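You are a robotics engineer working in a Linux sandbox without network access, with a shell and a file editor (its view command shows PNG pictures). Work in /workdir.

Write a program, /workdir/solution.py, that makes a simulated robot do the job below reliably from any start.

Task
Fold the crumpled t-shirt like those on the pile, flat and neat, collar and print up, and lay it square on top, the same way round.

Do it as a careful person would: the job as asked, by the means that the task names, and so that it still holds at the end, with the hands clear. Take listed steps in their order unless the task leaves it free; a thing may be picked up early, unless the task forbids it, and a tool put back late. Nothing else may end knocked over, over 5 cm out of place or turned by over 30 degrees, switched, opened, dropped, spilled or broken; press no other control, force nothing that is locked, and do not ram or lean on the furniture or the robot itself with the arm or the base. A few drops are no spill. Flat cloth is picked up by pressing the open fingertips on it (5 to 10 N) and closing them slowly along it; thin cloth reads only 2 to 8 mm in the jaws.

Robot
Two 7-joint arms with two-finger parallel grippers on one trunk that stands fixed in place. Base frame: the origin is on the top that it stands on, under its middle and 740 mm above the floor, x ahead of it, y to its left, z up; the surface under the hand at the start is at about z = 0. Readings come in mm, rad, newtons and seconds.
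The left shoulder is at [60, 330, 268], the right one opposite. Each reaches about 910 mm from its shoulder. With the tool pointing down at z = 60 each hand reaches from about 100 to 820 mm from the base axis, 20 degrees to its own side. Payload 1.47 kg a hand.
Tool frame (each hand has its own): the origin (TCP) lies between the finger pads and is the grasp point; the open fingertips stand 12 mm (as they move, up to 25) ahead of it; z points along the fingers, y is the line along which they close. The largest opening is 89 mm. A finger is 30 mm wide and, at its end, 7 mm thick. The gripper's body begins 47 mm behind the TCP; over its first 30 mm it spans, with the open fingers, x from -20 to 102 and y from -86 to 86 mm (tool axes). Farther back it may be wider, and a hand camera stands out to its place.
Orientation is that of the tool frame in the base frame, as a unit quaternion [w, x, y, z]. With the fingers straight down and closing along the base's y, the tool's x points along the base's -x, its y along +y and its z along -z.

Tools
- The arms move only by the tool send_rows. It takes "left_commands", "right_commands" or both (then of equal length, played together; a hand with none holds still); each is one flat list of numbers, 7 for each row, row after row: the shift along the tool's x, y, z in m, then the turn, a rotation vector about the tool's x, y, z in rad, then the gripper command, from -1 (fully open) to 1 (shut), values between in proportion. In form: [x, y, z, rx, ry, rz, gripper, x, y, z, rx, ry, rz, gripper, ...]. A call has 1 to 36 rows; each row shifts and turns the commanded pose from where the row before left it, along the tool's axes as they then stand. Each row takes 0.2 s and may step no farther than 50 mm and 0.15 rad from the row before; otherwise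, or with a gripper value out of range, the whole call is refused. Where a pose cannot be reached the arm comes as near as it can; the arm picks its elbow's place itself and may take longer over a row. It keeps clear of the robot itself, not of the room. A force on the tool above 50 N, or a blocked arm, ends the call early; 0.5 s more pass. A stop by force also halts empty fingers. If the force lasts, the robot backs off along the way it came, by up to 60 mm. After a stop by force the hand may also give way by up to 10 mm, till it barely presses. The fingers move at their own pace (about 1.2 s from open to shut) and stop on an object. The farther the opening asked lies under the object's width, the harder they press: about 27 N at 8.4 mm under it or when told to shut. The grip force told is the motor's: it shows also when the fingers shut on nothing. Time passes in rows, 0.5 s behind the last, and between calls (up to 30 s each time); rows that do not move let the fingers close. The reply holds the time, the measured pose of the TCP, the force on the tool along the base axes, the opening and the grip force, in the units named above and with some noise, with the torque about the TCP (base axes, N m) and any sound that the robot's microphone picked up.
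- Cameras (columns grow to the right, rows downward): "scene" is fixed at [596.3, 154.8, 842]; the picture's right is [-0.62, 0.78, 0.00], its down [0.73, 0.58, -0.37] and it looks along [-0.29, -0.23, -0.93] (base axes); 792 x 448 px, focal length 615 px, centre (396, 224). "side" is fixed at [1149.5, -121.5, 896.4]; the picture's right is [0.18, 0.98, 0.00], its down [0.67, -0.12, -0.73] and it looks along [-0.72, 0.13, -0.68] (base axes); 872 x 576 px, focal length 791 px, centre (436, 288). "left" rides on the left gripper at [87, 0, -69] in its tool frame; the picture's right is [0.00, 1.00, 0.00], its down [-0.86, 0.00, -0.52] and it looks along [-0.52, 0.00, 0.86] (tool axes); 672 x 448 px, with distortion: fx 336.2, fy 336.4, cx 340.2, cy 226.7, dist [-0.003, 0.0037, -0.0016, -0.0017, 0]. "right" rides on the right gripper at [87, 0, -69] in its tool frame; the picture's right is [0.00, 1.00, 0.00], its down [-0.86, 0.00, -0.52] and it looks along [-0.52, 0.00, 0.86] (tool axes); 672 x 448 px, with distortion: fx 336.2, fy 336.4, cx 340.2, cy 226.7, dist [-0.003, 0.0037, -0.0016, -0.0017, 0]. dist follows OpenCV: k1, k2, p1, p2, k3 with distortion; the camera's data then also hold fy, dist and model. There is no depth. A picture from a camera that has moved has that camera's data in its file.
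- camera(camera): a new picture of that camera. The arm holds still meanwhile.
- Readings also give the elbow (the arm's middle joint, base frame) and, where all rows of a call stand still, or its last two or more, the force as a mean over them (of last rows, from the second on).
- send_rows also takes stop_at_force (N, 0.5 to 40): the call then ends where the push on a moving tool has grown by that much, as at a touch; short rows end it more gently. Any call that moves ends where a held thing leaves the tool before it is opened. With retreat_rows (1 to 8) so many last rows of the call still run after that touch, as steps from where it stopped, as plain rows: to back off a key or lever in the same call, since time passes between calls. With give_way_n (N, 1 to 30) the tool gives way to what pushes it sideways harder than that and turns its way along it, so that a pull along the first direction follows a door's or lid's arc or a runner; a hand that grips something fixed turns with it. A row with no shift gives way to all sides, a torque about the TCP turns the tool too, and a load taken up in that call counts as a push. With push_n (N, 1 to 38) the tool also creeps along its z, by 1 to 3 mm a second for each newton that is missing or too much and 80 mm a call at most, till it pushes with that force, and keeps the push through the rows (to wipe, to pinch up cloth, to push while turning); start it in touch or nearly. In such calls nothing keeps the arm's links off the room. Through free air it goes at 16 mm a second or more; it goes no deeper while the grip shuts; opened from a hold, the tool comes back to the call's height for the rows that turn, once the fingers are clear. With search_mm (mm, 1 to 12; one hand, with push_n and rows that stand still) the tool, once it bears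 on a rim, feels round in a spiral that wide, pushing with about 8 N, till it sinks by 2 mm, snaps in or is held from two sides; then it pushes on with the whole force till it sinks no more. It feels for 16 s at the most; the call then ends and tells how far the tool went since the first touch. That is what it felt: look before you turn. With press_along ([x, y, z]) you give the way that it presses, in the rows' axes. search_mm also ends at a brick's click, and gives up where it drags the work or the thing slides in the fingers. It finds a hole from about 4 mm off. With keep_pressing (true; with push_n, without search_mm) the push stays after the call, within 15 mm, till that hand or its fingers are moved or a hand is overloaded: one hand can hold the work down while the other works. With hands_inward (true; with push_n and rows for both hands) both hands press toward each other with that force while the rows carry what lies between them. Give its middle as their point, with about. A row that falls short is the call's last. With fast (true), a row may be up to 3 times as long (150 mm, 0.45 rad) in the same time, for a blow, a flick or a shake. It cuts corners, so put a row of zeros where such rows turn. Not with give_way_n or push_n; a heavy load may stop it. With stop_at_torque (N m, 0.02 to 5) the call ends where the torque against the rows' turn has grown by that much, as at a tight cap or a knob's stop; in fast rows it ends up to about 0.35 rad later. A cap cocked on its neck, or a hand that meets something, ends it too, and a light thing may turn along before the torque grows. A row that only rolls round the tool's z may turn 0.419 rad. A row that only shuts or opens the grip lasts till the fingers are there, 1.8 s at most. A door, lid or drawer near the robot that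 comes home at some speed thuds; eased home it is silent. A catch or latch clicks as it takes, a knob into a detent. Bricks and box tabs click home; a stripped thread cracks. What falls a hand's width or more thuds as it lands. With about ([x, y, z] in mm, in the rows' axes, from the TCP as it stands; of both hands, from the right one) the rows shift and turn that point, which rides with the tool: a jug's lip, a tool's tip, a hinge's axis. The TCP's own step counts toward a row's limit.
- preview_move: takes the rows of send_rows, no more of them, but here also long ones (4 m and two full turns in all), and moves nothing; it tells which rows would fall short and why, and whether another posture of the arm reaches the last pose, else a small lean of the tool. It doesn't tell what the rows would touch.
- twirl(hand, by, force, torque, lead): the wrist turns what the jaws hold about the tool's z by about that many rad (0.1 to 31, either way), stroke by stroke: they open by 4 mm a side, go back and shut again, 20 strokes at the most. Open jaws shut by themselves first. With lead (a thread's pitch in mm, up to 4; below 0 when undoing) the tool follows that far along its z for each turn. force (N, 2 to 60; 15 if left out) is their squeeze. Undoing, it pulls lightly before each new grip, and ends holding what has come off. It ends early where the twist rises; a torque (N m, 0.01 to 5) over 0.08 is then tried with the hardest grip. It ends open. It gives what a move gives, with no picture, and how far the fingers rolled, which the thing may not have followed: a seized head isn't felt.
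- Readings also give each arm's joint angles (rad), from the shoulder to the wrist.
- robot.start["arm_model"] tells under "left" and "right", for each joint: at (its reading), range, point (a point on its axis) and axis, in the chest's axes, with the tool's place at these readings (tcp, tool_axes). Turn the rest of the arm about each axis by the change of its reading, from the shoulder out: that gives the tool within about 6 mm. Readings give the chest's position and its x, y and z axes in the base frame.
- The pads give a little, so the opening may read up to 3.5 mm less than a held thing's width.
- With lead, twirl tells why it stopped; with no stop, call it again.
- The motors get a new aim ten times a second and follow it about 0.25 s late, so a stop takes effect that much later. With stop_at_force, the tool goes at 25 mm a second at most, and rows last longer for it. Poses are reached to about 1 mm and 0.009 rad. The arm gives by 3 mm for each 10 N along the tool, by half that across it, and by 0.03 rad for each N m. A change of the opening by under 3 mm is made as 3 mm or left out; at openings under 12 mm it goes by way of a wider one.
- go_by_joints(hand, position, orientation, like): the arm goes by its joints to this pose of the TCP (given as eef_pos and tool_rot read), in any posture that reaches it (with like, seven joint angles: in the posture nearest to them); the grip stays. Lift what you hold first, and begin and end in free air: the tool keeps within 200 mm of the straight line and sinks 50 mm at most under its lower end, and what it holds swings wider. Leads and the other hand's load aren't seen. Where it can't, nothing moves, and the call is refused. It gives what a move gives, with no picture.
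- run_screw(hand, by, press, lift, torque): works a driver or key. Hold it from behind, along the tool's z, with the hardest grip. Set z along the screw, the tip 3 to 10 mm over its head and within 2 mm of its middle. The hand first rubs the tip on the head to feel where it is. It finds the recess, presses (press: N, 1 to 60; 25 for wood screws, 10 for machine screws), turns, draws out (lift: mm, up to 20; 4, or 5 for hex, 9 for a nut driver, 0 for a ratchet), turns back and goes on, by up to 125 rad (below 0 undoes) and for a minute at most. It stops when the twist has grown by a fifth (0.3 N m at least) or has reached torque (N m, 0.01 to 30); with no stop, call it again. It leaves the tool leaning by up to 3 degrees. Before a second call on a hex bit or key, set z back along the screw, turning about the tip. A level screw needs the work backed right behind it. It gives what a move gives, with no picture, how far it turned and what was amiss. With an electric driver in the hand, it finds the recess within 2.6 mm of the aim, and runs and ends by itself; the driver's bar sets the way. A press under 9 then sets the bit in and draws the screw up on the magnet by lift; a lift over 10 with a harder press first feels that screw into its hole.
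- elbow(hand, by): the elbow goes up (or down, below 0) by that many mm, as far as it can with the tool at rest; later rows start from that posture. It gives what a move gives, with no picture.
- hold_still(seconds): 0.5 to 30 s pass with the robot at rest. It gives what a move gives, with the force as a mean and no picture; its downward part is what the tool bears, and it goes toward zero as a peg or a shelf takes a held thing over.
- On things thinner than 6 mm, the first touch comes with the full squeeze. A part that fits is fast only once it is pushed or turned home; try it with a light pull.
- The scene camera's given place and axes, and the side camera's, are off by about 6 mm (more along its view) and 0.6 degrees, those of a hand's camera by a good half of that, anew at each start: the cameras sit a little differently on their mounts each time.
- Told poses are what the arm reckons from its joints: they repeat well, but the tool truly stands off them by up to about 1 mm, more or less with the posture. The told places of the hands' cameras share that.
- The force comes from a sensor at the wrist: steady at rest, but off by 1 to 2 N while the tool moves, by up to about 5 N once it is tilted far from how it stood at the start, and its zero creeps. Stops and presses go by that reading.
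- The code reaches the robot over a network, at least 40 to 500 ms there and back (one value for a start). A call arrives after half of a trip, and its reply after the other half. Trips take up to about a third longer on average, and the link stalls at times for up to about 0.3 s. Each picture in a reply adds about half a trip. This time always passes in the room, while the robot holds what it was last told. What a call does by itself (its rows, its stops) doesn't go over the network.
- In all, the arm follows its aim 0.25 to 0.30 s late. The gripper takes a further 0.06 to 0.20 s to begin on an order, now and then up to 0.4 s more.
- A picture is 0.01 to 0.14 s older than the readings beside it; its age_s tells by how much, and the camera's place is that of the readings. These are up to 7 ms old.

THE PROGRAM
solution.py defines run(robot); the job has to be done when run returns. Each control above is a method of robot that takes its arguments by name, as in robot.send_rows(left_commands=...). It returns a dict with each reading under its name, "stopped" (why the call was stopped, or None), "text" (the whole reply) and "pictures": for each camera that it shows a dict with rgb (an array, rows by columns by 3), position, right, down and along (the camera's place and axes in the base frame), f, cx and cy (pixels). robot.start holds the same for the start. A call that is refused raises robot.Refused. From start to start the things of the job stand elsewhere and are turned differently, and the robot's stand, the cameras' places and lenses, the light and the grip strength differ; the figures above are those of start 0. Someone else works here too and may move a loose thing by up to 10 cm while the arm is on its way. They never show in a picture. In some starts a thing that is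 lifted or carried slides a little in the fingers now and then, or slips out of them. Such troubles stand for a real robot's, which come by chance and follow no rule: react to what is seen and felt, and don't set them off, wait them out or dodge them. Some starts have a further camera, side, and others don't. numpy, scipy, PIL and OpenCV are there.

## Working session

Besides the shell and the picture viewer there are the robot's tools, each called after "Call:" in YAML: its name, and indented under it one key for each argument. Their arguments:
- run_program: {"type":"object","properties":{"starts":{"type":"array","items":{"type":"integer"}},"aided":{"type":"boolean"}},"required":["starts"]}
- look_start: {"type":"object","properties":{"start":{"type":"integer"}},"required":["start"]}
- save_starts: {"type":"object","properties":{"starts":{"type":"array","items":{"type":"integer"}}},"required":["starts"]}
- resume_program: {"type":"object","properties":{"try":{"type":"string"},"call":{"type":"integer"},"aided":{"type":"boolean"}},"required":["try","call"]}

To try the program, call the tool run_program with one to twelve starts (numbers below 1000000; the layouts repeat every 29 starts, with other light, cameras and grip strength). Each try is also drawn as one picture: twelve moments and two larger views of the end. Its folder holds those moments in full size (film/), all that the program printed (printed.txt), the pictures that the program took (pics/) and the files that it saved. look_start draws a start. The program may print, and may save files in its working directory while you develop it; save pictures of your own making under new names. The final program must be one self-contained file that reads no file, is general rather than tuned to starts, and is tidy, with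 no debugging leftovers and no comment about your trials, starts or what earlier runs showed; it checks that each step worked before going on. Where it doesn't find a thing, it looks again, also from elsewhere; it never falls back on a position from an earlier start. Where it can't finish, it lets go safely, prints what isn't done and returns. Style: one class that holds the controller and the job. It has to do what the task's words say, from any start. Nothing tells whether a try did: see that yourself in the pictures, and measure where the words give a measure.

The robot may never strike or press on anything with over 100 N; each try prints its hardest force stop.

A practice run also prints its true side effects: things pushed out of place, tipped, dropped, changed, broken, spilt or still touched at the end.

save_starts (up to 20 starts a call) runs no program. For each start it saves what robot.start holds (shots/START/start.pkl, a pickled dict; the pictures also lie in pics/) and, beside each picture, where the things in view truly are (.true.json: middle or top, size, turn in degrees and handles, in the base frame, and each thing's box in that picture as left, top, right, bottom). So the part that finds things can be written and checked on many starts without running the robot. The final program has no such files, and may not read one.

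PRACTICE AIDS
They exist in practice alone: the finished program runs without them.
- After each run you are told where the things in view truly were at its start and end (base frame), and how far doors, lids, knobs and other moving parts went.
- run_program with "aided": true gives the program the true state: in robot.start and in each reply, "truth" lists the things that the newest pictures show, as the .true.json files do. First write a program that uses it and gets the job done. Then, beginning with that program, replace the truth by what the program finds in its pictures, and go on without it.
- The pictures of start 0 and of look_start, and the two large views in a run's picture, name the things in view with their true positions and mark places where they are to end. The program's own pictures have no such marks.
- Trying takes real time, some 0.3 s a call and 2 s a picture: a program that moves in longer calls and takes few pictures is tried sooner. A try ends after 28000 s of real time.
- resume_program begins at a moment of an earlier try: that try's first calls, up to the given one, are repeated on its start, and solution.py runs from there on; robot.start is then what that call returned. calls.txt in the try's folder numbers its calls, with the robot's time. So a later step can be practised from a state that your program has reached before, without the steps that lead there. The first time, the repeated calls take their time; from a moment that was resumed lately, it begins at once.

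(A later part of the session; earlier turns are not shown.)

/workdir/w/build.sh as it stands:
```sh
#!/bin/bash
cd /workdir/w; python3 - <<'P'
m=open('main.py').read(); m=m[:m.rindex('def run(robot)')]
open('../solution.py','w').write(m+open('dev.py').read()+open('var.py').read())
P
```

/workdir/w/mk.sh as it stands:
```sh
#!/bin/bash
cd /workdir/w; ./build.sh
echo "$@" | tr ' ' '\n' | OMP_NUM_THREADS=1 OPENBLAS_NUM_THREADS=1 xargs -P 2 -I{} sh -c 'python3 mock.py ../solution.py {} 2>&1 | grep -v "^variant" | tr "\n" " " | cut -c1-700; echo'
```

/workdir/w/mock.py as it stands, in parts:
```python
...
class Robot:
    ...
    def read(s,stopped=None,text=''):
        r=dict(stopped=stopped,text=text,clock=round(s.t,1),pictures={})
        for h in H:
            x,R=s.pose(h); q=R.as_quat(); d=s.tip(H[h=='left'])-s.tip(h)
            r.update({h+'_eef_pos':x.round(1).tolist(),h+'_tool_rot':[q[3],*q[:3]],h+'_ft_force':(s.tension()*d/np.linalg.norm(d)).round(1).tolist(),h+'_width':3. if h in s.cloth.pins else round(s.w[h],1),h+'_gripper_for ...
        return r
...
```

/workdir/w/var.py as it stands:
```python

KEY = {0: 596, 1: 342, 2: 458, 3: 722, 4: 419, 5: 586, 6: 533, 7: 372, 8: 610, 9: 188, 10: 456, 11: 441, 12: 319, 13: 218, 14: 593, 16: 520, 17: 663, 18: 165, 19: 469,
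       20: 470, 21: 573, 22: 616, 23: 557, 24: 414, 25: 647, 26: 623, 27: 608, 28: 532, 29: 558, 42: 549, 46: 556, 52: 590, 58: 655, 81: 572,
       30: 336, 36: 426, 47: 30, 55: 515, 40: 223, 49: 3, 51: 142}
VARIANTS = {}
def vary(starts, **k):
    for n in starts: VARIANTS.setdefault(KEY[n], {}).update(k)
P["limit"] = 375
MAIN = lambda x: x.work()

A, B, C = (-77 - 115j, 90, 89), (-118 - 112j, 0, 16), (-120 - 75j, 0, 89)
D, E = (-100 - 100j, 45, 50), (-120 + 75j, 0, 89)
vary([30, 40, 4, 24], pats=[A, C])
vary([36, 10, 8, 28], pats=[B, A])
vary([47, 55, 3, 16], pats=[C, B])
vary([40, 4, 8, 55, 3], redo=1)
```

```bash
cd /workdir/w; for i in $(seq 100); do [ -s /tmp/ko.time ] && break; sleep 5; done; cat /tmp/ko.time; grep -c . /tmp/ko.txt; grep -E "FAILED|LOW|Error" /tmp/ko.txt | cut -c1-330; awk '{print $1,$2,$3,$5,$7,$9}' /tmp/ko.txt | tr '\n' ';' | cut -c1-3000
```

```text
real	5m56.476s
user	10m7.464s
sys	0m52.460s
118
7   LOW 510r travel spread 15 1 / 21 [[496, 277, 200, -7, 0, 0], [114, 239, 70, 183, -45, -2]]
18   LOW lowl travel take_lowest 6 16 / 37 [[107, -234, 380, -135, 0, -1], [379, -415, 470, -15, 30, -8]]
0 r 0 181 0 25;0 r 0 95 0 127;0 l 0 76 0 127;0 r 0 134 0 127;1 r 129 213 0 91;1 r 129 124 1 23;1 l 129 119 0 94;1 r 129 163 0 129;2 r 0 190 1 36;2 r 0 97 0 90;2 l 0 76 0 140;2 r 0 138 0 140;3 r 0 177 0 76;3 r 0 96 0 123;3 l 0 76 0 160;3 r 0 137 0 153;4 r 0 177 0 86;4 r 0 95 1 68;4 l 0 77 0 123;4 r 0 140 0 153;5 r 0 178 0 76;5 r 0 97 0 174;5 l 0 79 0 157;5 r 0 139 0 155;6 r 0 182 0 89;6 r 0 103 1 36;6 l 0 79 0 173;6 r 0 142 0 145;7 r 53 201 0 88;7 LOW 510r spread 1 21;7 r 53 123 1 15;7 l 53 117 0 124;7 r 53 161 0 159;8 r 0 177 0 76;8 r 0 96 0 111;8 l 0 75 0 123;8 r 0 136 0 154;9 r 0 191 1 57;9 r 0 96 0 91;9 l 0 75 0 178;9 r 0 139 0 158;10 r 26 181 0 42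;10 r 26 100 0 82;10 l 26 81 0 136;10 r 26 145 0 154;11 r 0 192 0 89;11 r 0 96 0 57;11 l 0 78 0 184;11 r 0 138 0 129;12 r 0 181 0 44;12 r 0 98 1 74;12 l 0 79 0 183;12 r 0 141 0 137;13 r 0 178 0 48;13 r 0 96 0 108;13 l 0 77 0 179;13 r 0 137 0 157;14 r 0 188 0 76;14 r 0 96 0 93;14 l 0 75 0 76;14 r 0 137 0 149;15 r 0 190 0 86;15 r 0 96 0 88;15 l 0 76 0 168;15 r 0 138 0 158;16 r 0 190 0 86;16 r 0 96 0 123;16 l 0 77 0 123;16 r 0 138 0 123;17 r 32 179 0 27;17 r 32 97 0 54;17 l 32 77 0 54;17 r 32 136 0 54;18 r 28 150 1 123;18 r 28 104 1 84;18 LOW lowl take_lowest 16 37;18 l 28 80 2 6;18 r 28 144 1 131;19 r 144 196 0 89;19 r 144 118 1 102;19 l 144 117 0 86;19 r 144 160 0 153;20 r 228 197 0 88;20 r 228 119 0 60;20 l 228 118 0 94;20 r 228 160 0 151;21 r 0 179 1 40;21 r 0 102 0 179;21 l 0 78 0 61;21 r 0 143 0 164;22 r 0 193 0 43;22 r 0 103 0 22;22 l 0 79 0 173;22 r 0 141 0 163;23 r 0 177 0 43;23 r 0 95 0 108;23 l 0 76 0 109;23 r 0 136 0 108;24 r 0 177 0 76;24 r 0 97 0 177;24 l 0 79 0 107;24 r 0 138 0 165;25 r 29 175 0 39;25 r 29 94 0 147;25 l 29 74 0 84;25 r 29 132 0 165;26 r 7 173 0 49;26 r 7 94 0 162;26 l 7 74 0 134;26 r 7 133 0 166;27 r 0 191 1 57;27 r 0 95 0 77;27 l 0 76 0 182;27 r 0 136 0 157;28 r 0 187 0 76;28 r 0 95 0 111;28 l 0 76 0 133;28 r 0 135 0 154;
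```

```bash
cd /workdir/w; grep -E "^(0|4|14|20) " /tmp/ko.txt | cut -c1-260; cp var.py /tmp/var_keep.py; echo 'VARIANTS[0] = dict(pats=[A, B, C], redo=1)' >> var.py; time ./mk.sh 4 13; cp /tmp/var_keep.py var.py; grep -E "=====|FAILED|SHEAR|Trace" mock/4/log.txt | cut -c1-150
```

```text
0 r 0 t 181 det 0 gap 25 {'lowr': 1, '712l': 0, '630l': 0, 'lay_out': 6, 'halve': 6}  []
0 r 0 t 95 det 0 gap 127 {'lowr': 1, '712l': 0, '510r': 0, '630r': 0}  []
0 l 0 t 76 det 0 gap 127 {'lowl': 1, '712r': 0, '630r': 0}  []
0 r 0 t 134 det 0 gap 127 {'lowr': 1, 'lowl': 0, '712r': 0, '630r': 0}  []
4 r 0 t 177 det 0 gap 86 {'lowr': 1, '712l': 2, '630l': 1, 'lay_out': 23, 'halve': 6}  []
4 r 0 t 95 det 1 gap 68 {'lowr': 1, '712l': 2, '510r': 1, '630r': 1}  []
4 l 0 t 77 det 0 gap 123 {'lowl': 1, '712r': 1, '630r': 1}  []
4 r 0 t 140 det 0 gap 153 {'lowr': 1, 'lowl': 1, '712r': 1, '630r': 1}  []
14 r 0 t 188 det 0 gap 76 {'lowr': 0, '712l': 0, '630l': 0, 'lay_out': 7, 'halve': 2}  []
14 r 0 t 96 det 0 gap 93 {'lowr': 0, '712l': 0, '510r': 0, '630r': 0}  []
14 l 0 t 75 det 0 gap 76 {'lowl': 1, '712r': 0, '630r': 0}  []
14 r 0 t 137 det 0 gap 149 {'lowr': 0, 'lowl': 0, '712r': 0, '630r': 0}  []
20 r 228 t 197 det 0 gap 88 {'lowr': 25, '712l': 3, '630l': 2, 'lay_out': 49, 'halve': 45}  []
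20 r 228 t 119 det 0 gap 60 {'lowr': 25, '712l': 3, '510r': 3, '630r': 2}  []
20 l 228 t 118 det 0 gap 94 {'lowl': 32, 'lowr': 25, '712l': 3, '630l': 2}  []
20 r 228 t 160 det 0 gap 151 {'lowr': 25, 'lowl': 0, '712r': 2, '630r': 2}  []
The print lies 1 mm along and -26 mm across from the pile's, turned by -2 degrees; the cloth reaches -1 mm past the pile's edges. The print lies 1 mm along and -26 mm across from the pile's, turned by -2 degrees; the cloth reaches -1 mm past the pile's edges. The print lies 1 mm along and -26 mm across from the pile's, turned by -2 degrees; the cloth reaches -1 mm past the pile's edges. Starting over: the shirt doesn't lie square on the pile Traceback (most recent call last):   File "../solution.py", line 1345, in run     MAIN(x)     ~~~~^^^   File "../solution.py", line 1357, in <lambda>     MAIN = lambda x: x.work()                      ~~~~~~^^   File "../solution.py", line 1154, in work 

The print lies -16 mm along and -35 mm across from the pile's, turned by -8 degrees; the cloth reaches -4 mm past the pile's edges. Starting over: the shirt doesn't lie square on the pile Traceback (most recent call last):   File "../solution.py", line 1345, in run     MAIN(x)     ~~~~^^^   File "../solution.py", line 1357, in <lambda>     MAIN = lambda x: x.work()                      ~~~~~~^^   File "../solution.py", line 1154, in work     step()     ~~~~^^   File "../solution.py", line 919, in open_out     expected = "sleeves" if self.take_tip(free, span) else "one side"                             ~~~~~~~~~~~~~^^^^^^^^^^^^   File "../solution.py", line 1291, in method     result = getatt

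[0] t=0 w=0 ===== survey
[4] t=6 w=2 ===== take_lobe
[10] t=16 w=3 ===== take_lowest
[19] t=41 w=6 ===== take_lowest
[27] t=65 w=9 ===== take_tip
[38] t=88 w=13 ===== take_tip
[49] t=116 w=17 ===== take_tip
[60] t=140 w=20 ===== take_hem
[68] t=150 w=22 ===== take_lowest
[76] t=176 w=26 ===== take_tip
[87] t=199 w=30 ===== take_hem
[103] t=223 w=33 ===== lay_out
[112] t=242 w=35 ===== halve
[123] t=264 w=37 ===== draw_pile
[132] t=281 w=38 ===== tuck
[135] t=283 w=38    SHEAR 9.0
[146] t=312 w=40 ===== inspect
[149] t=320 w=40 FAILED the shirt doesn't lie square on the pile
[149] t=320 w=40 ===== pat (-77-115j) 90 89
[154] t=328 w=40 ===== inspect
[157] t=331 w=41 FAILED the shirt doesn't lie square on the pile
[157] t=331 w=41 ===== pat (-120-75j) 0 89
[162] t=339 w=41 ===== inspect
[165] t=342 w=41 FAILED the shirt doesn't lie square on the pile
[165] t=342 w=41 ===== recover
[171] t=347 w=42 ===== take_lobe
[180] t=354 w=44 ===== take_back
[186] t=366 w=44 ===== slide_pile
[191] t=378 w=46 Traceback (most recent call last):
real	0m53.671s
user	1m34.129s
sys	0m4.077s
```

```bash
cd /workdir/w; ./build.sh; tail -14 ../solution.py; python3 -c "import ast;ast.parse(open('/workdir/solution.py').read())"
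```

```text
       20: 470, 21: 573, 22: 616, 23: 557, 24: 414, 25: 647, 26: 623, 27: 608, 28: 532, 29: 558, 42: 549, 46: 556, 52: 590, 58: 655, 81: 572,
       30: 336, 36: 426, 47: 30, 55: 515, 40: 223, 49: 3, 51: 142}
VARIANTS = {}
def vary(starts, **k):
    for n in starts: VARIANTS.setdefault(KEY[n], {}).update(k)
P["limit"] = 375
MAIN = lambda x: x.work()

A, B, C = (-77 - 115j, 90, 89), (-118 - 112j, 0, 16), (-120 - 75j, 0, 89)
D, E = (-100 - 100j, 45, 50), (-120 + 75j, 0, 89)
vary([30, 40, 4, 24], pats=[A, C])
vary([36, 10, 8, 28], pats=[B, A])
vary([47, 55, 3, 16], pats=[C, B])
vary([40, 4, 8, 55, 3], redo=1)
```

Call:
run_program:
  starts: [30,36,47,55,40,10,3,4,8,16,24,28]
  aided: true

```text
start 30: the program ran to its end; ended at 380 s after 160 calls; force stops 0; side effects: wj tee is still touched; picture: runs/023_start30/film.png
truly, at the start (base frame, mm): blue work t-shirt middle [224.0, 40.0, 37.0], its own corners (two of the hem, then the upper outer ends) [[330.0, 25.0, 2.0], [212.0, 8.0, 2.0], [245.0, -105.0, 1.0], [294.0, 64.0, 1.0]], the middle of its top edge [79.0, 6.0, 2.0], 14% lying open; folded blue t-shirt middle [478.0, 400.0, 29.0], turned 37.0 degrees; folded blue t-shirt middle [483.0, 410.0, 9.0], turned 35.0 degrees
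truly, at the end (base frame, mm): blue work t-shirt middle [264.0, -122.0, 348.0], its own corners (two of the hem, then the upper outer ends) [[166.0, -194.0, 71.0], [250.0, -182.0, 13.0], [360.0, -118.0, 300.0], [253.0, -51.0, 434.0]], the middle of its top edge [277.0, -78.0, 591.0], 9% lying open; folded blue t-shirt middle [496.0, 411.0, 29.0], turned 39.0 degrees; folded blue t-shirt middle [498.0, 420.0, 9.0], turned 38.0 degrees
variant {'pats': [((-77-115j), 90, 89), ((-120-75j), 0, 89)]}
Starting over: the cloth left the left hand
Traceback (most recent call last):
  File "solution.py", line 1345, in run
    MAIN(x)
    ~~~~^^^
  File "solution.py", line 1357, in <lambda>
    MAIN = lambda x: x.work()
                     ~~~~~~^^
  File "solution.py", line 1154, in work
    step()
    ~~~~^^
  File "solution.py", line 913, in open_out
    free, expected = other(self.take_first()), None
                           ~~~~~~~~~~~~~~~^^
  File "solution.py", line 905, in take_first
    self.slide_pile(depot)
    ~~~~~~~~~~~~~~~^^^^^^^
  File "solution.py", line 1291, in method
    result = getattr(ShirtFolder, name)(self, *a, **k)
  File "solution.py", line 1058, in slide_pile
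    self.shove(goal)
    ~~~~~~~~~~^^^^^^
  File "solution.py", line 1025, in shove
    self.move({"left": [start]}, stop_at_force=8)
    ~~~~~~~~~^^^^^^^^^^^^^^^^^^^^^^^^^^^^^^^^^^^^
  File "solution.py", line 1255, in move
    super().move(paths, *a, **k)
    ~~~~~~~~~~~~^^^^^^^^^^^^^^^^
  File "solution.py", line 259, in move
    reply = self.call("send_rows", **{h + "_commands": self.rows(h, t) for h, t in part.items()}, **options)
  File "solution.py", line 1194, in call
    if self.now["clock"] > P.get("limit", 1e9): raise TimeoutError("dev limit")
                                                ^^^^^^^^^^^^^^^^^^^^^^^^^^^^^^^
TimeoutError: dev limit

clock 380.1 stage slide_pile

start 36: the program ran to its end; ended at 376 s after 140 calls; force stops 0; side effects: none; picture: runs/023_start36/film.png
truly, at the start (base frame, mm): blue work t-shirt middle [309.0, 87.0, 37.0], its own corners (two of the hem, then the upper outer ends) [[385.0, 13.0, 2.0], [281.0, 69.0, 2.0], [240.0, -42.0, 1.0], [380.0, 66.0, 1.0]], the middle of its top edge [172.0, 145.0, 2.0], 14% lying open; folded blue t-shirt middle [573.0, 356.0, 29.0], turned 49.0 degrees; folded blue t-shirt middle [573.0, 362.0, 9.0], turned 46.0 degrees
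truly, at the end (base frame, mm): blue work t-shirt middle [592.0, 346.0, 52.0], its own corners (two of the hem, then the upper outer ends) [[465.0, 393.0, 43.0], [524.0, 423.0, 44.0], [529.0, 355.0, 40.0], [565.0, 423.0, 59.0]], the middle of its top edge [444.0, 470.0, 41.0], 29% lying open
variant {'pats': [((-118-112j), 0, 16), ((-77-115j), 90, 89)]}
The print lies 19 mm along and 2 mm across from the pile's, turned by 1 degrees; the cloth reaches 7 mm past the pile's edges.
The print lies 19 mm along and 2 mm across from the pile's, turned by 1 degrees; the cloth reaches 7 mm past the pile's edges.
The print lies 19 mm along and 2 mm across from the pile's, turned by 1 degrees; the cloth reaches 7 mm past the pile's edges.
clock 375.9 stage return_pile

start 47: the program ran to its end; ended at 379 s after 116 calls; force stops 0; side effects: wj tee is still touched; picture: runs/023_start47/film.png
truly, at the start (base frame, mm): blue work t-shirt middle [178.0, -164.0, 37.0], its own corners (two of the hem, then the upper outer ends) [[207.0, -267.0, 2.0], [144.0, -166.0, 2.0], [54.0, -242.0, 1.0], [229.0, -219.0, 1.0]], the middle of its top edge [89.0, -46.0, 2.0], 14% lying open; folded blue t-shirt middle [638.0, -212.0, 29.0], turned 9.0 degrees; folded blue t-shirt middle [636.0, -207.0, 9.0], turned 7.0 degrees
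truly, at the end (base frame, mm): blue work t-shirt middle [441.0, 188.0, 33.0], its own corners (two of the hem, then the upper outer ends) [[476.0, 72.0, 11.0], [499.0, 36.0, 58.0], [198.0, 41.0, 1.0], [522.0, 449.0, 211.0]], the middle of its top edge [325.0, 395.0, 2.0], 41% lying open
variant {'pats': [((-120-75j), 0, 89), ((-118-112j), 0, 16)]}
Starting over: the shirt doesn't come to lie with its print up
Traceback (most recent call last):
  File "solution.py", line 1345, in run
    MAIN(x)
    ~~~~^^^
  File "solution.py", line 1357, in <lambda>
    MAIN = lambda x: x.work()
                     ~~~~~~^^
  File "solution.py", line 1154, in work
    step()
    ~~~~^^
  File "solution.py", line 919, in open_out
    expected = "sleeves" if self.take_tip(free, span) else "one side"
                            ~~~~~~~~~~~~~^^^^^^^^^^^^
  File "solution.py", line 1291, in method
    result = getattr(ShirtFolder, name)(self, *a, **k)
  File "solution.py", line 877, in take_tip
    return (local(frame, self.take_end(free, tip, frame[1])) / holds[free]).real > 0
                         ~~~~~~~~~~~~~^^^^^^^^^^^^^^^^^^^^^
  File "solution.py", line 1280, in method
    result = getattr(super(Dev, self), name)(*a, **k)
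  File "solution.py", line 801, in take_end
    return self.pinch({free: place}, ridge)[free]
           ~~~~~~~~~~^^^^^^^^^^^^^^^^^^^^^^
  File "solution.py", line 1245, in pinch
    result = super().pinch(places, *a, **k)
  File "solution.py", line 427, in pinch
    self.fingers([h], closing, push_n=force + attempt, press_along=self.axes(h).inv().apply(-UP).tolist())
    ~~~~~~~~~~~~^^^^^^^^^^^^^^^^^^^^^^^^^^^^^^^^^^^^^^^^^^^^^^^^^^^^^^^^^^^^^^^^^^^^^^^^^^^^^^^^^^^^^^^^^^
  File "solution.py", line 315, in fingers
    self.call("send_rows", **{h + "_commands": rows for h in hands}, **options)
    ~~~~~~~~~^^^^^^^^^^^^^^^^^^^^^^^^^^^^^^^^^^^^^^^^^^^^^^^^^^^^^^^^^^^^^^^^^^
  File "solution.py", line 1194, in call
    if self.now["clock"] > P.get("limit", 1e9): raise TimeoutError("dev limit")
                                                ^^^^^^^^^^^^^^^^^^^^^^^^^^^^^^^
TimeoutError: dev limit

clock 379.1 stage take_tip

start 55: the program ran to its end; ended at 376 s after 128 calls; force stops 0; side effects: wj tee is still touched; picture: runs/023_start55/film.png
truly, at the start (base frame, mm): blue work t-shirt middle [550.0, -45.0, 37.0], its own corners (two of the hem, then the upper outer ends) [[650.0, -9.0, 2.0], [554.0, -79.0, 2.0], [637.0, -163.0, 1.0], [600.0, 9.0, 1.0]], the middle of its top edge [438.0, -143.0, 2.0], 14% lying open; folded blue t-shirt middle [406.0, 343.0, 29.0], turned 84.0 degrees; folded blue t-shirt middle [401.0, 357.0, 9.0], turned 82.0 degrees
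truly, at the end (base frame, mm): blue work t-shirt middle [381.0, -174.0, 480.0], its own corners (two of the hem, then the upper outer ends) [[338.0, 254.0, 529.0], [369.0, 4.0, 225.0], [354.0, -419.0, 487.0], [409.0, -233.0, 342.0]], the middle of its top edge [355.0, -461.0, 530.0], 17% lying open
variant {'pats': [((-120-75j), 0, 89), ((-118-112j), 0, 16)], 'redo': 1}
Starting over: the shirt doesn't come to lie with its print up
Traceback (most recent call last):
  File "solution.py", line 1345, in run
    MAIN(x)
    ~~~~^^^
  File "solution.py", line 1357, in <lambda>
    MAIN = lambda x: x.work()
                     ~~~~~~^^
  File "solution.py", line 1154, in work
    step()
    ~~~~^^
  File "solution.py", line 919, in open_out
    expected = "sleeves" if self.take_tip(free, span) else "one side"
                            ~~~~~~~~~~~~~^^^^^^^^^^^^
  File "solution.py", line 1291, in method
    result = getattr(ShirtFolder, name)(self, *a, **k)
  File "solution.py", line 876, in take_tip
    frame, holds, tip = self.let_down(free, span)
                        ~~~~~~~~~~~~~^^^^^^^^^^^^
  File "solution.py", line 865, in let_down
    self.drape(frame, holds, -1, path, span - 12)
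    ~~~~~~~~~~^^^^^^^^^^^^^^^^^^^^^^^^^^^^^^^^^^^
  File "solution.py", line 725, in drape
    self.carry([(here + (ways[0][0] - here) * 0.25, facing + (angle - facing) * 0.25, span, path[0][1], 0j), ways[0]], rest=2, slack=60)
    ~~~~~~~~~~^^^^^^^^^^^^^^^^^^^^^^^^^^^^^^^^^^^^^^^^^^^^^^^^^^^^^^^^^^^^^^^^^^^^^^^^^^^^^^^^^^^^^^^^^^^^^^^^^^^^^^^^^^^^^^^^^^^^^^^^^^
  File "solution.py", line 1270, in carry
    super().carry(ways, **k)
    ~~~~~~~~~~~~~^^^^^^^^^^^
  File "solution.py", line 378, in carry
    self.move(paths, **options)
    ~~~~~~~~~^^^^^^^^^^^^^^^^^^
  File "solution.py", line 1255, in move
    super().move(paths, *a, **k)
    ~~~~~~~~~~~~^^^^^^^^^^^^^^^^
  File "solution.py", line 259, in move
    reply = self.call("send_rows", **{h + "_commands": self.rows(h, t) for h, t in part.items()}, **options)
  File "solution.py", line 1194, in call
    if self.now["clock"] > P.get("limit", 1e9): raise TimeoutError("dev limit")
                                                ^^^^^^^^^^^^^^^^^^^^^^^^^^^^^^^
TimeoutError: dev limit

clock 376.1 stage take_tip

start 40: the program ran to its end; ended at 376 s after 148 calls; force stops 0; side effects: wj pile was pushed out of place; wj tee is still touched; picture: runs/023_start40/film.png
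truly, at the start (base frame, mm): blue work t-shirt middle [490.0, 159.0, 37.0], its own corners (two of the hem, then the upper outer ends) [[579.0, 100.0, 2.0], [466.0, 135.0, 2.0], [448.0, 19.0, 1.0], [564.0, 151.0, 1.0]], the middle of its top edge [345.0, 189.0, 2.0], 14% lying open
truly, at the end (base frame, mm): blue work t-shirt middle [300.0, -203.0, 491.0], its own corners (two of the hem, then the upper outer ends) [[333.0, -118.0, 623.0], [421.0, -179.0, 389.0], [336.0, -226.0, 290.0], [339.0, -158.0, 477.0]], the middle of its top edge [378.0, -190.0, 647.0], 9% lying open
variant {'pats': [((-77-115j), 90, 89), ((-120-75j), 0, 89)], 'redo': 1}
The print lies 14 mm along and 2 mm across from the pile's, turned by -0 degrees; the cloth reaches 2 mm past the pile's edges.
The print lies 14 mm along and 1 mm across from the pile's, turned by -0 degrees; the cloth reaches 3 mm past the pile's edges.
The print lies 14 mm along and 2 mm across from the pile's, turned by -0 degrees; the cloth reaches 2 mm past the pile's edges.
Starting over: forced redo
Traceback (most recent call last):
  File "solution.py", line 1345, in run
    MAIN(x)
    ~~~~^^^
  File "solution.py", line 1357, in <lambda>
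    MAIN = lambda x: x.work()
                     ~~~~~~^^
  File "solution.py", line 1154, in work
    step()
    ~~~~^^
  File "solution.py", line 913, in open_out
    free, expected = other(self.take_first()), None
                           ~~~~~~~~~~~~~~~^^
  File "solution.py", line 905, in take_first
    self.slide_pile(depot)
    ~~~~~~~~~~~~~~~^^^^^^^
  File "solution.py", line 1291, in method
    result = getattr(ShirtFolder, name)(self, *a, **k)
  File "solution.py", line 1057, in slide_pile
    before, start = before or self.top_print(), self.pile
                              ~~~~~~~~~~~~~~^^
  File "solution.py", line 1048, in top_print
    self.look(world(self.pile, aim), [hand])
    ~~~~~~~~~^^^^^^^^^^^^^^^^^^^^^^^^^^^^^^^
  File "solution.py", line 500, in look
    self.travel({h: [states[h][k]] for h in hands}, rest=1, slack=200)
    ~~~~~~~~~~~^^^^^^^^^^^^^^^^^^^^^^^^^^^^^^^^^^^^^^^^^^^^^^^^^^^^^^^
  File "solution.py", line 309, in travel
    self.move(ways, **options)
    ~~~~~~~~~^^^^^^^^^^^^^^^^^
  File "solution.py", line 1255, in move
    super().move(paths, *a, **k)
    ~~~~~~~~~~~~^^^^^^^^^^^^^^^^
  File "solution.py", line 259, in move
    reply = self.call("send_rows", **{h + "_commands": self.rows(h, t) for h, t in part.items()}, **options)
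  File "solution.py", line 1194, in call
    if self.now["clock"] > P.get("limit", 1e9): raise TimeoutError("dev limit")
                                                ^^^^^^^^^^^^^^^^^^^^^^^^^^^^^^^
TimeoutError: dev limit

clock 375.7 stage slide_pile

start 10: the program ran to its end; ended at 377 s after 133 calls; force stops 0; side effects: wj tee is still touched; picture: runs/023_start10/film.png
truly, at the start (base frame, mm): blue work t-shirt middle [337.0, 7.0, 37.0], its own corners (two of the hem, then the upper outer ends) [[444.0, 9.0, 2.0], [331.0, -27.0, 2.0], [382.0, -133.0, 1.0], [403.0, 42.0, 1.0]], the middle of its top edge [201.0, -51.0, 2.0], 15% lying open; folded blue t-shirt middle [575.0, 309.0, 29.0], turned 64.0 degrees; folded blue t-shirt middle [578.0, 318.0, 9.0], turned 61.0 degrees
truly, at the end (base frame, mm): blue work t-shirt middle [311.0, 35.0, 350.0], its own corners (two of the hem, then the upper outer ends) [[221.0, -79.0, 208.0], [309.0, -255.0, 546.0], [286.0, -66.0, 54.0], [284.0, 290.0, 567.0]], the middle of its top edge [303.0, 242.0, 262.0], 20% lying open
variant {'pats': [((-118-112j), 0, 16), ((-77-115j), 90, 89)]}
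Starting over: a pinch stays empty
Traceback (most recent call last):
  File "solution.py", line 1345, in run
    MAIN(x)
    ~~~~^^^
  File "solution.py", line 1357, in <lambda>
    MAIN = lambda x: x.work()
                     ~~~~~~^^
  File "solution.py", line 1154, in work
    step()
    ~~~~^^
  File "solution.py", line 916, in open_out
    span = self.spread()
  File "solution.py", line 821, in spread
    return self.stretch(730, 3.0)
           ~~~~~~~~~~~~^^^^^^^^^^
  File "solution.py", line 1280, in method
    result = getattr(super(Dev, self), name)(*a, **k)
  File "solution.py", line 448, in stretch
    self.carry([(middle, angle, limit, self.tip("left")[2], 0j)], step=25, stop_at_force=pull, slack=80)
    ~~~~~~~~~~^^^^^^^^^^^^^^^^^^^^^^^^^^^^^^^^^^^^^^^^^^^^^^^^^^^^^^^^^^^^^^^^^^^^^^^^^^^^^^^^^^^^^^^^^^
  File "solution.py", line 1270, in carry
    super().carry(ways, **k)
    ~~~~~~~~~~~~~^^^^^^^^^^^
  File "solution.py", line 378, in carry
    self.move(paths, **options)
    ~~~~~~~~~^^^^^^^^^^^^^^^^^^
  File "solution.py", line 1255, in move
    super().move(paths, *a, **k)
    ~~~~~~~~~~~~^^^^^^^^^^^^^^^^
  File "solution.py", line 259, in move
    reply = self.call("send_rows", **{h + "_commands": self.rows(h, t) for h, t in part.items()}, **options)
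  File "solution.py", line 1194, in call
    if self.now["clock"] > P.get("limit", 1e9): raise TimeoutError("dev limit")
                                                ^^^^^^^^^^^^^^^^^^^^^^^^^^^^^^^
TimeoutError: dev limit

clock 377.4 stage take_lowest

start 3: the program ran to its end; ended at 377 s after 161 calls; force stops 0; side effects: wj tee is still touched; picture: runs/023_start3/film.png
truly, at the start (base frame, mm): blue work t-shirt middle [491.0, 13.0, 37.0], its own corners (two of the hem, then the upper outer ends) [[580.0, -46.0, 2.0], [467.0, -10.0, 2.0], [449.0, -127.0, 1.0], [565.0, 5.0, 1.0]], the middle of its top edge [346.0, 45.0, 2.0], 14% lying open; folded blue t-shirt middle [697.0, 347.0, 29.0], turned 30.0 degrees; folded blue t-shirt middle [699.0, 350.0, 9.0], turned 28.0 degrees
truly, at the end (base frame, mm): blue work t-shirt middle [240.0, -406.0, 221.0], its own corners (two of the hem, then the upper outer ends) [[295.0, -424.0, 341.0], [314.0, -330.0, 113.0], [312.0, -445.0, 9.0], [237.0, -333.0, 186.0]], the middle of its top edge [287.0, -408.0, 322.0], 9% lying open
), name)(*a, **k)
  File "solution.py", line 795, in take_end
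    place, ridge = self.end(self.outline(near, 300), way)
                            ~~~~~~~~~~~~^^^^^^^^^^^
  File "solution.py", line 552, in outline
    raise RuntimeError("the shirt is not in sight")
RuntimeError: the shirt is not in sight

During handling of the above exception, another exception occurred:

Traceback (most recent call last):
  File "solution.py", line 1345, in run
    MAIN(x)
    ~~~~^^^
  File "solution.py", line 1357, in <lambda>
    MAIN = lambda x: x.work()
                     ~~~~~~^^
  File "solution.py", line 1159, in work
    self.recover(again)
    ~~~~~~~~~~~~^^^^^^^
  File "solution.py", line 1291, in method
    result = getattr(ShirtFolder, name)(self, *a, **k)
  File "solution.py", line 1137, in recover
    self.attempt(lambda: self.fingers(free, [60]),
    ~~~~~~~~~~~~^^^^^^^^^^^^^^^^^^^^^^^^^^^^^^^^^^
  File "solution.py", line 1124, in attempt
    step()
    ~~~~^^
  File "solution.py", line 1138, in <lambda>
    lambda: self.travel({h: [self.state(h) + stance(side, max(200 - self.tip(h)[2], 0), 0)] for h, side in zip(HANDS, (50j, -50j))}),
            ~~~~~~~~~~~^^^^^^^^^^^^^^^^^^^^^^^^^^^^^^^^^^^^^^^^^^^^^^^^^^^^^^^^^^^^^^^^^^^^^^^^^^^^^^^^^^^^^^^^^^^^^^^^^^^^^^^^^^^^^
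  File "solution.py", line 309, in travel
    self.move(ways, **options)
    ~~~~~~~~~^^^^^^^^^^^^^^^^^
  File "solution.py", line 1255, in move
    super().move(paths, *a, **k)
    ~~~~~~~~~~~~^^^^^^^^^^^^^^^^
  File "solution.py", line 259, in move
    reply = self.call("send_rows", **{h + "_commands": self.rows(h, t) for h, t in part.items()}, **options)
  File "solution.py", line 1194, in call
    if self.now["clock"] > P.get("limit", 1e9): raise TimeoutError("dev limit")
                                                ^^^^^^^^^^^^^^^^^^^^^^^^^^^^^^^
TimeoutError: dev limit

clock 376.8 stage recover

start 4: the program ran to its end; ended at 381 s after 165 calls; force stops 0; side effects: wj tee is still touched; picture: runs/023_start4/film.png
truly, at the start (base frame, mm): blue work t-shirt middle [417.0, -45.0, 37.0], its own corners (two of the hem, then the upper outer ends) [[511.0, -95.0, 2.0], [395.0, -70.0, 2.0], [387.0, -188.0, 1.0], [491.0, -46.0, 1.0]], the middle of its top edge [270.0, -27.0, 2.0], 14% lying open; folded blue t-shirt middle [603.0, 355.0, 29.0], turned 52.0 degrees; folded blue t-shirt middle [600.0, 359.0, 9.0], turned 49.0 degrees
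truly, at the end (base frame, mm): blue work t-shirt middle [397.0, 209.0, 592.0], its own corners (two of the hem, then the upper outer ends) [[376.0, 245.0, 719.0], [315.0, 271.0, 516.0], [408.0, 275.0, 389.0], [417.0, 243.0, 593.0]], the middle of its top edge [384.0, 247.0, 762.0], 7% lying open
variant {'pats': [((-77-115j), 90, 89), ((-120-75j), 0, 89)], 'redo': 1}
The print lies 4 mm along and 7 mm across from the pile's, turned by 6 degrees; the cloth reaches 2 mm past the pile's edges.
The print lies 4 mm along and 6 mm across from the pile's, turned by 6 degrees; the cloth reaches 2 mm past the pile's edges.
The print lies 4 mm along and 6 mm across from the pile's, turned by 6 degrees; the cloth reaches 2 mm past the pile's edges.
Starting over: forced redo
Starting over: the shirt is not in sight
Starting over: the shirt is not in sight
Traceback (most recent call last):
  File "solution.py", line 1345, in run
    MAIN(x)
    ~~~~^^^
  File "solution.py", line 1357, in <lambda>
    MAIN = lambda x: x.work()
                     ~~~~~~^^
  File "solution.py", line 1154, in work
    step()
    ~~~~^^
  File "solution.py", line 914, in open_out
    self.take_lowest(other(free))
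    ~~~~~~~~~~~~~~~~^^^^^^^^^^^^^
  File "solution.py", line 1291, in method
    result = getattr(ShirtFolder, name)(self, *a, **k)
  File "solution.py", line 812, in take_lowest
    self.move({holder: way[1:]}, slack=60)
    ~~~~~~~~~^^^^^^^^^^^^^^^^^^^^^^^^^^^^^
  File "solution.py", line 1255, in move
    super().move(paths, *a, **k)
    ~~~~~~~~~~~~^^^^^^^^^^^^^^^^
  File "solution.py", line 259, in move
    reply = self.call("send_rows", **{h + "_commands": self.rows(h, t) for h, t in part.items()}, **options)
  File "solution.py", line 1194, in call
    if self.now["clock"] > P.get("limit", 1e9): raise TimeoutError("dev limit")
                                                ^^^^^^^^^^^^^^^^^^^^^^^^^^^^^^^
TimeoutError: dev limit

clock 380.5 stage take_lowest

start 8: the program ran to its end; ended at 377 s after 156 calls; force stops 0; side effects: wj tee is still touched; picture: runs/023_start8/film.png
truly, at the start (base frame, mm): blue work t-shirt middle [414.0, -42.0, 37.0], its own corners (two of the hem, then the upper outer ends) [[488.0, -119.0, 2.0], [385.0, -60.0, 2.0], [342.0, -170.0, 1.0], [485.0, -66.0, 1.0]], the middle of its top edge [279.0, 20.0, 2.0], 14% lying open; folded blue t-shirt middle [634.0, 277.0, 29.0], turned 33.0 degrees; folded blue t-shirt middle [637.0, 283.0, 9.0], turned 31.0 degrees
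truly, at the end (base frame, mm): blue work t-shirt middle [238.0, -434.0, 203.0], its own corners (two of the hem, then the upper outer ends) [[296.0, -445.0, 328.0], [335.0, -450.0, 88.0], [260.0, -435.0, 9.0], [286.0, -384.0, 186.0]], the middle of its top edge [284.0, -497.0, 324.0], 8% lying open
variant {'pats': [((-118-112j), 0, 16), ((-77-115j), 90, 89)], 'redo': 1}
The print lies 13 mm along and 3 mm across from the pile's, turned by 1 degrees; the cloth reaches 7 mm past the pile's edges.
The print lies 12 mm along and 3 mm across from the pile's, turned by 1 degrees; the cloth reaches 7 mm past the pile's edges.
The print lies 12 mm along and 3 mm across from the pile's, turned by 1 degrees; the cloth reaches 6 mm past the pile's edges.
Starting over: forced redo
Starting over: the shirt is not in sight
Traceback (most recent call last):
  File "solution.py", line 1345, in run
    MAIN(x)
    ~~~~^^^
  File "solution.py", line 1357, in <lambda>
    MAIN = lambda x: x.work()
                     ~~~~~~^^
  File "solution.py", line 1154, in work
    step()
    ~~~~^^
  File "solution.py", line 914, in open_out
    self.take_lowest(other(free))
    ~~~~~~~~~~~~~~~~^^^^^^^^^^^^^
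  File "solution.py", line 1291, in method
    result = getattr(ShirtFolder, name)(self, *a, **k)
  File "solution.py", line 811, in take_lowest
    self.travel({free: [self.waiting(free)] * 2, holder: [stance(flat(here), max(here[2], 380), here[3]), way[0]]}, rest=3, slack=60)
    ~~~~~~~~~~~^^^^^^^^^^^^^^^^^^^^^^^^^^^^^^^^^^^^^^^^^^^^^^^^^^^^^^^^^^^^^^^^^^^^^^^^^^^^^^^^^^^^^^^^^^^^^^^^^^^^^^^^^^^^^^^^^^^^^^
  File "solution.py", line 309, in travel
    self.move(ways, **options)
    ~~~~~~~~~^^^^^^^^^^^^^^^^^
  File "solution.py", line 1255, in move
    super().move(paths, *a, **k)
    ~~~~~~~~~~~~^^^^^^^^^^^^^^^^
  File "solution.py", line 259, in move
    reply = self.call("send_rows", **{h + "_commands": self.rows(h, t) for h, t in part.items()}, **options)
  File "solution.py", line 1194, in call
    if self.now["clock"] > P.get("limit", 1e9): raise TimeoutError("dev limit")
                                                ^^^^^^^^^^^^^^^^^^^^^^^^^^^^^^^
TimeoutError: dev limit

clock 377.3 stage take_lowest

start 16: the program ran to its end; ended at 377 s after 130 calls; force stops 0; side effects: wj tee is still touched; picture: runs/023_start16/film.png
truly, at the start (base frame, mm): blue work t-shirt middle [516.0, 56.0, 37.0], its own corners (two of the hem, then the upper outer ends) [[619.0, 28.0, 2.0], [501.0, 26.0, 2.0], [520.0, -91.0, 1.0], [589.0, 71.0, 1.0]], the middle of its top edge [368.0, 40.0, 2.0], 14% lying open
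truly, at the end (base frame, mm): blue work t-shirt middle [518.0, 195.0, 46.0], its own corners (two of the hem, then the upper outer ends) [[400.0, 41.0, 2.0], [516.0, -66.0, 24.0], [448.0, 156.0, 1.0], [457.0, 375.0, 95.0]], the middle of its top edge [508.0, 378.0, 158.0], 29% lying open; folded blue t-shirt middle [733.0, 354.0, 29.0], turned 45.0 degrees; folded blue t-shirt middle [735.0, 364.0, 9.0], turned 42.0 degrees
variant {'pats': [((-120-75j), 0, 89), ((-118-112j), 0, 16)]}
Starting over: the hands don't hold the hem
Traceback (most recent call last):
  File "solution.py", line 1345, in run
    MAIN(x)
    ~~~~^^^
  File "solution.py", line 1357, in <lambda>
    MAIN = lambda x: x.work()
                     ~~~~~~^^
  File "solution.py", line 1154, in work
    step()
    ~~~~^^
  File "solution.py", line 916, in open_out
    span = self.spread()
  File "solution.py", line 819, in spread
    self.travel({h: [self.state(h) + stance(0j, max(70 - self.tip(h)[2], 0), 0), self.upright(h, self.middle + side, 560)]
    ~~~~~~~~~~~^^^^^^^^^^^^^^^^^^^^^^^^^^^^^^^^^^^^^^^^^^^^^^^^^^^^^^^^^^^^^^^^^^^^^^^^^^^^^^^^^^^^^^^^^^^^^^^^^^^^^^^^^^^
  File "solution.py", line 309, in travel
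    self.move(ways, **options)
    ~~~~~~~~~^^^^^^^^^^^^^^^^^
  File "solution.py", line 1255, in move
    super().move(paths, *a, **k)
    ~~~~~~~~~~~~^^^^^^^^^^^^^^^^
  File "solution.py", line 259, in move
    reply = self.call("send_rows", **{h + "_commands": self.rows(h, t) for h, t in part.items()}, **options)
  File "solution.py", line 1194, in call
    if self.now["clock"] > P.get("limit", 1e9): raise TimeoutError("dev limit")
                                                ^^^^^^^^^^^^^^^^^^^^^^^^^^^^^^^
TimeoutError: dev limit

clock 376.7 stage take_tip

start 24: the program ran to its end; ended at 378 s after 142 calls; force stops 0; side effects: wj tee is still touched; picture: runs/023_start24/film.png
truly, at the start (base frame, mm): blue work t-shirt middle [490.0, -72.0, 37.0], its own corners (two of the hem, then the upper outer ends) [[595.0, -92.0, 2.0], [477.0, -103.0, 2.0], [504.0, -218.0, 1.0], [562.0, -51.0, 1.0]], the middle of its top edge [344.0, -99.0, 2.0], 14% lying open; folded blue t-shirt middle [625.0, 213.0, 29.0], turned 47.0 degrees; folded blue t-shirt middle [626.0, 220.0, 9.0], turned 45.0 degrees
truly, at the end (base frame, mm): blue work t-shirt middle [389.0, -164.0, 68.0], its own corners (two of the hem, then the upper outer ends) [[367.0, -310.0, 339.0], [197.0, -272.0, 3.0], [378.0, 153.0, 8.0], [490.0, -288.0, 1.0]], the middle of its top edge [619.0, -60.0, 2.0], 41% lying open
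in work
    step()
    ~~~~^^
  File "solution.py", line 1291, in method
    result = getattr(ShirtFolder, name)(self, *a, **k)
  File "solution.py", line 954, in lay_out
    raise RuntimeError("the shirt doesn't come to lie with its print up")
RuntimeError: the shirt doesn't come to lie with its print up

During handling of the above exception, another exception occurred:

Traceback (most recent call last):
  File "solution.py", line 1345, in run
    MAIN(x)
    ~~~~^^^
  File "solution.py", line 1357, in <lambda>
    MAIN = lambda x: x.work()
                     ~~~~~~^^
  File "solution.py", line 1159, in work
    self.recover(again)
    ~~~~~~~~~~~~^^^^^^^
  File "solution.py", line 1291, in method
    result = getattr(ShirtFolder, name)(self, *a, **k)
  File "solution.py", line 1137, in recover
    self.attempt(lambda: self.fingers(free, [60]),
    ~~~~~~~~~~~~^^^^^^^^^^^^^^^^^^^^^^^^^^^^^^^^^^
  File "solution.py", line 1124, in attempt
    step()
    ~~~~^^
  File "solution.py", line 1138, in <lambda>
    lambda: self.travel({h: [self.state(h) + stance(side, max(200 - self.tip(h)[2], 0), 0)] for h, side in zip(HANDS, (50j, -50j))}),
            ~~~~~~~~~~~^^^^^^^^^^^^^^^^^^^^^^^^^^^^^^^^^^^^^^^^^^^^^^^^^^^^^^^^^^^^^^^^^^^^^^^^^^^^^^^^^^^^^^^^^^^^^^^^^^^^^^^^^^^^^
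  File "solution.py", line 309, in travel
    self.move(ways, **options)
    ~~~~~~~~~^^^^^^^^^^^^^^^^^
  File "solution.py", line 1255, in move
    super().move(paths, *a, **k)
    ~~~~~~~~~~~~^^^^^^^^^^^^^^^^
  File "solution.py", line 259, in move
    reply = self.call("send_rows", **{h + "_commands": self.rows(h, t) for h, t in part.items()}, **options)
  File "solution.py", line 1194, in call
    if self.now["clock"] > P.get("limit", 1e9): raise TimeoutError("dev limit")
                                                ^^^^^^^^^^^^^^^^^^^^^^^^^^^^^^^
TimeoutError: dev limit

clock 377.7 stage recover

start 28: the program ran to its end; ended at 378 s after 146 calls; force stops 0; side effects: wj tee is still touched; picture: runs/023_start28/film.png
truly, at the start (base frame, mm): blue work t-shirt middle [439.0, -20.0, 37.0], its own corners (two of the hem, then the upper outer ends) [[513.0, -97.0, 2.0], [410.0, -38.0, 2.0], [367.0, -148.0, 1.0], [509.0, -44.0, 1.0]], the middle of its top edge [304.0, 42.0, 2.0], 14% lying open
truly, at the end (base frame, mm): blue work t-shirt middle [312.0, -29.0, 486.0], its own corners (two of the hem, then the upper outer ends) [[306.0, -423.0, 518.0], [298.0, -180.0, 229.0], [278.0, 238.0, 497.0], [338.0, 20.0, 326.0]], the middle of its top edge [314.0, 226.0, 556.0], 13% lying open
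variant {'pats': [((-118-112j), 0, 16), ((-77-115j), 90, 89)]}
Starting over: the shirt doesn't come to lie with its print up
Starting over: the shirt doesn't come to lie with its print up
Traceback (most recent call last):
  File "solution.py", line 1345, in run
    MAIN(x)
    ~~~~^^^
  File "solution.py", line 1357, in <lambda>
    MAIN = lambda x: x.work()
                     ~~~~~~^^
  File "solution.py", line 1154, in work
    step()
    ~~~~^^
  File "solution.py", line 927, in open_out
    self.fingers([free], [60])
    ~~~~~~~~~~~~^^^^^^^^^^^^^^
  File "solution.py", line 315, in fingers
    self.call("send_rows", **{h + "_commands": rows for h in hands}, **options)
    ~~~~~~~~~^^^^^^^^^^^^^^^^^^^^^^^^^^^^^^^^^^^^^^^^^^^^^^^^^^^^^^^^^^^^^^^^^^
  File "solution.py", line 1194, in call
    if self.now["clock"] > P.get("limit", 1e9): raise TimeoutError("dev limit")
                                                ^^^^^^^^^^^^^^^^^^^^^^^^^^^^^^^
TimeoutError: dev limit

clock 378.4 stage take_lowest
```

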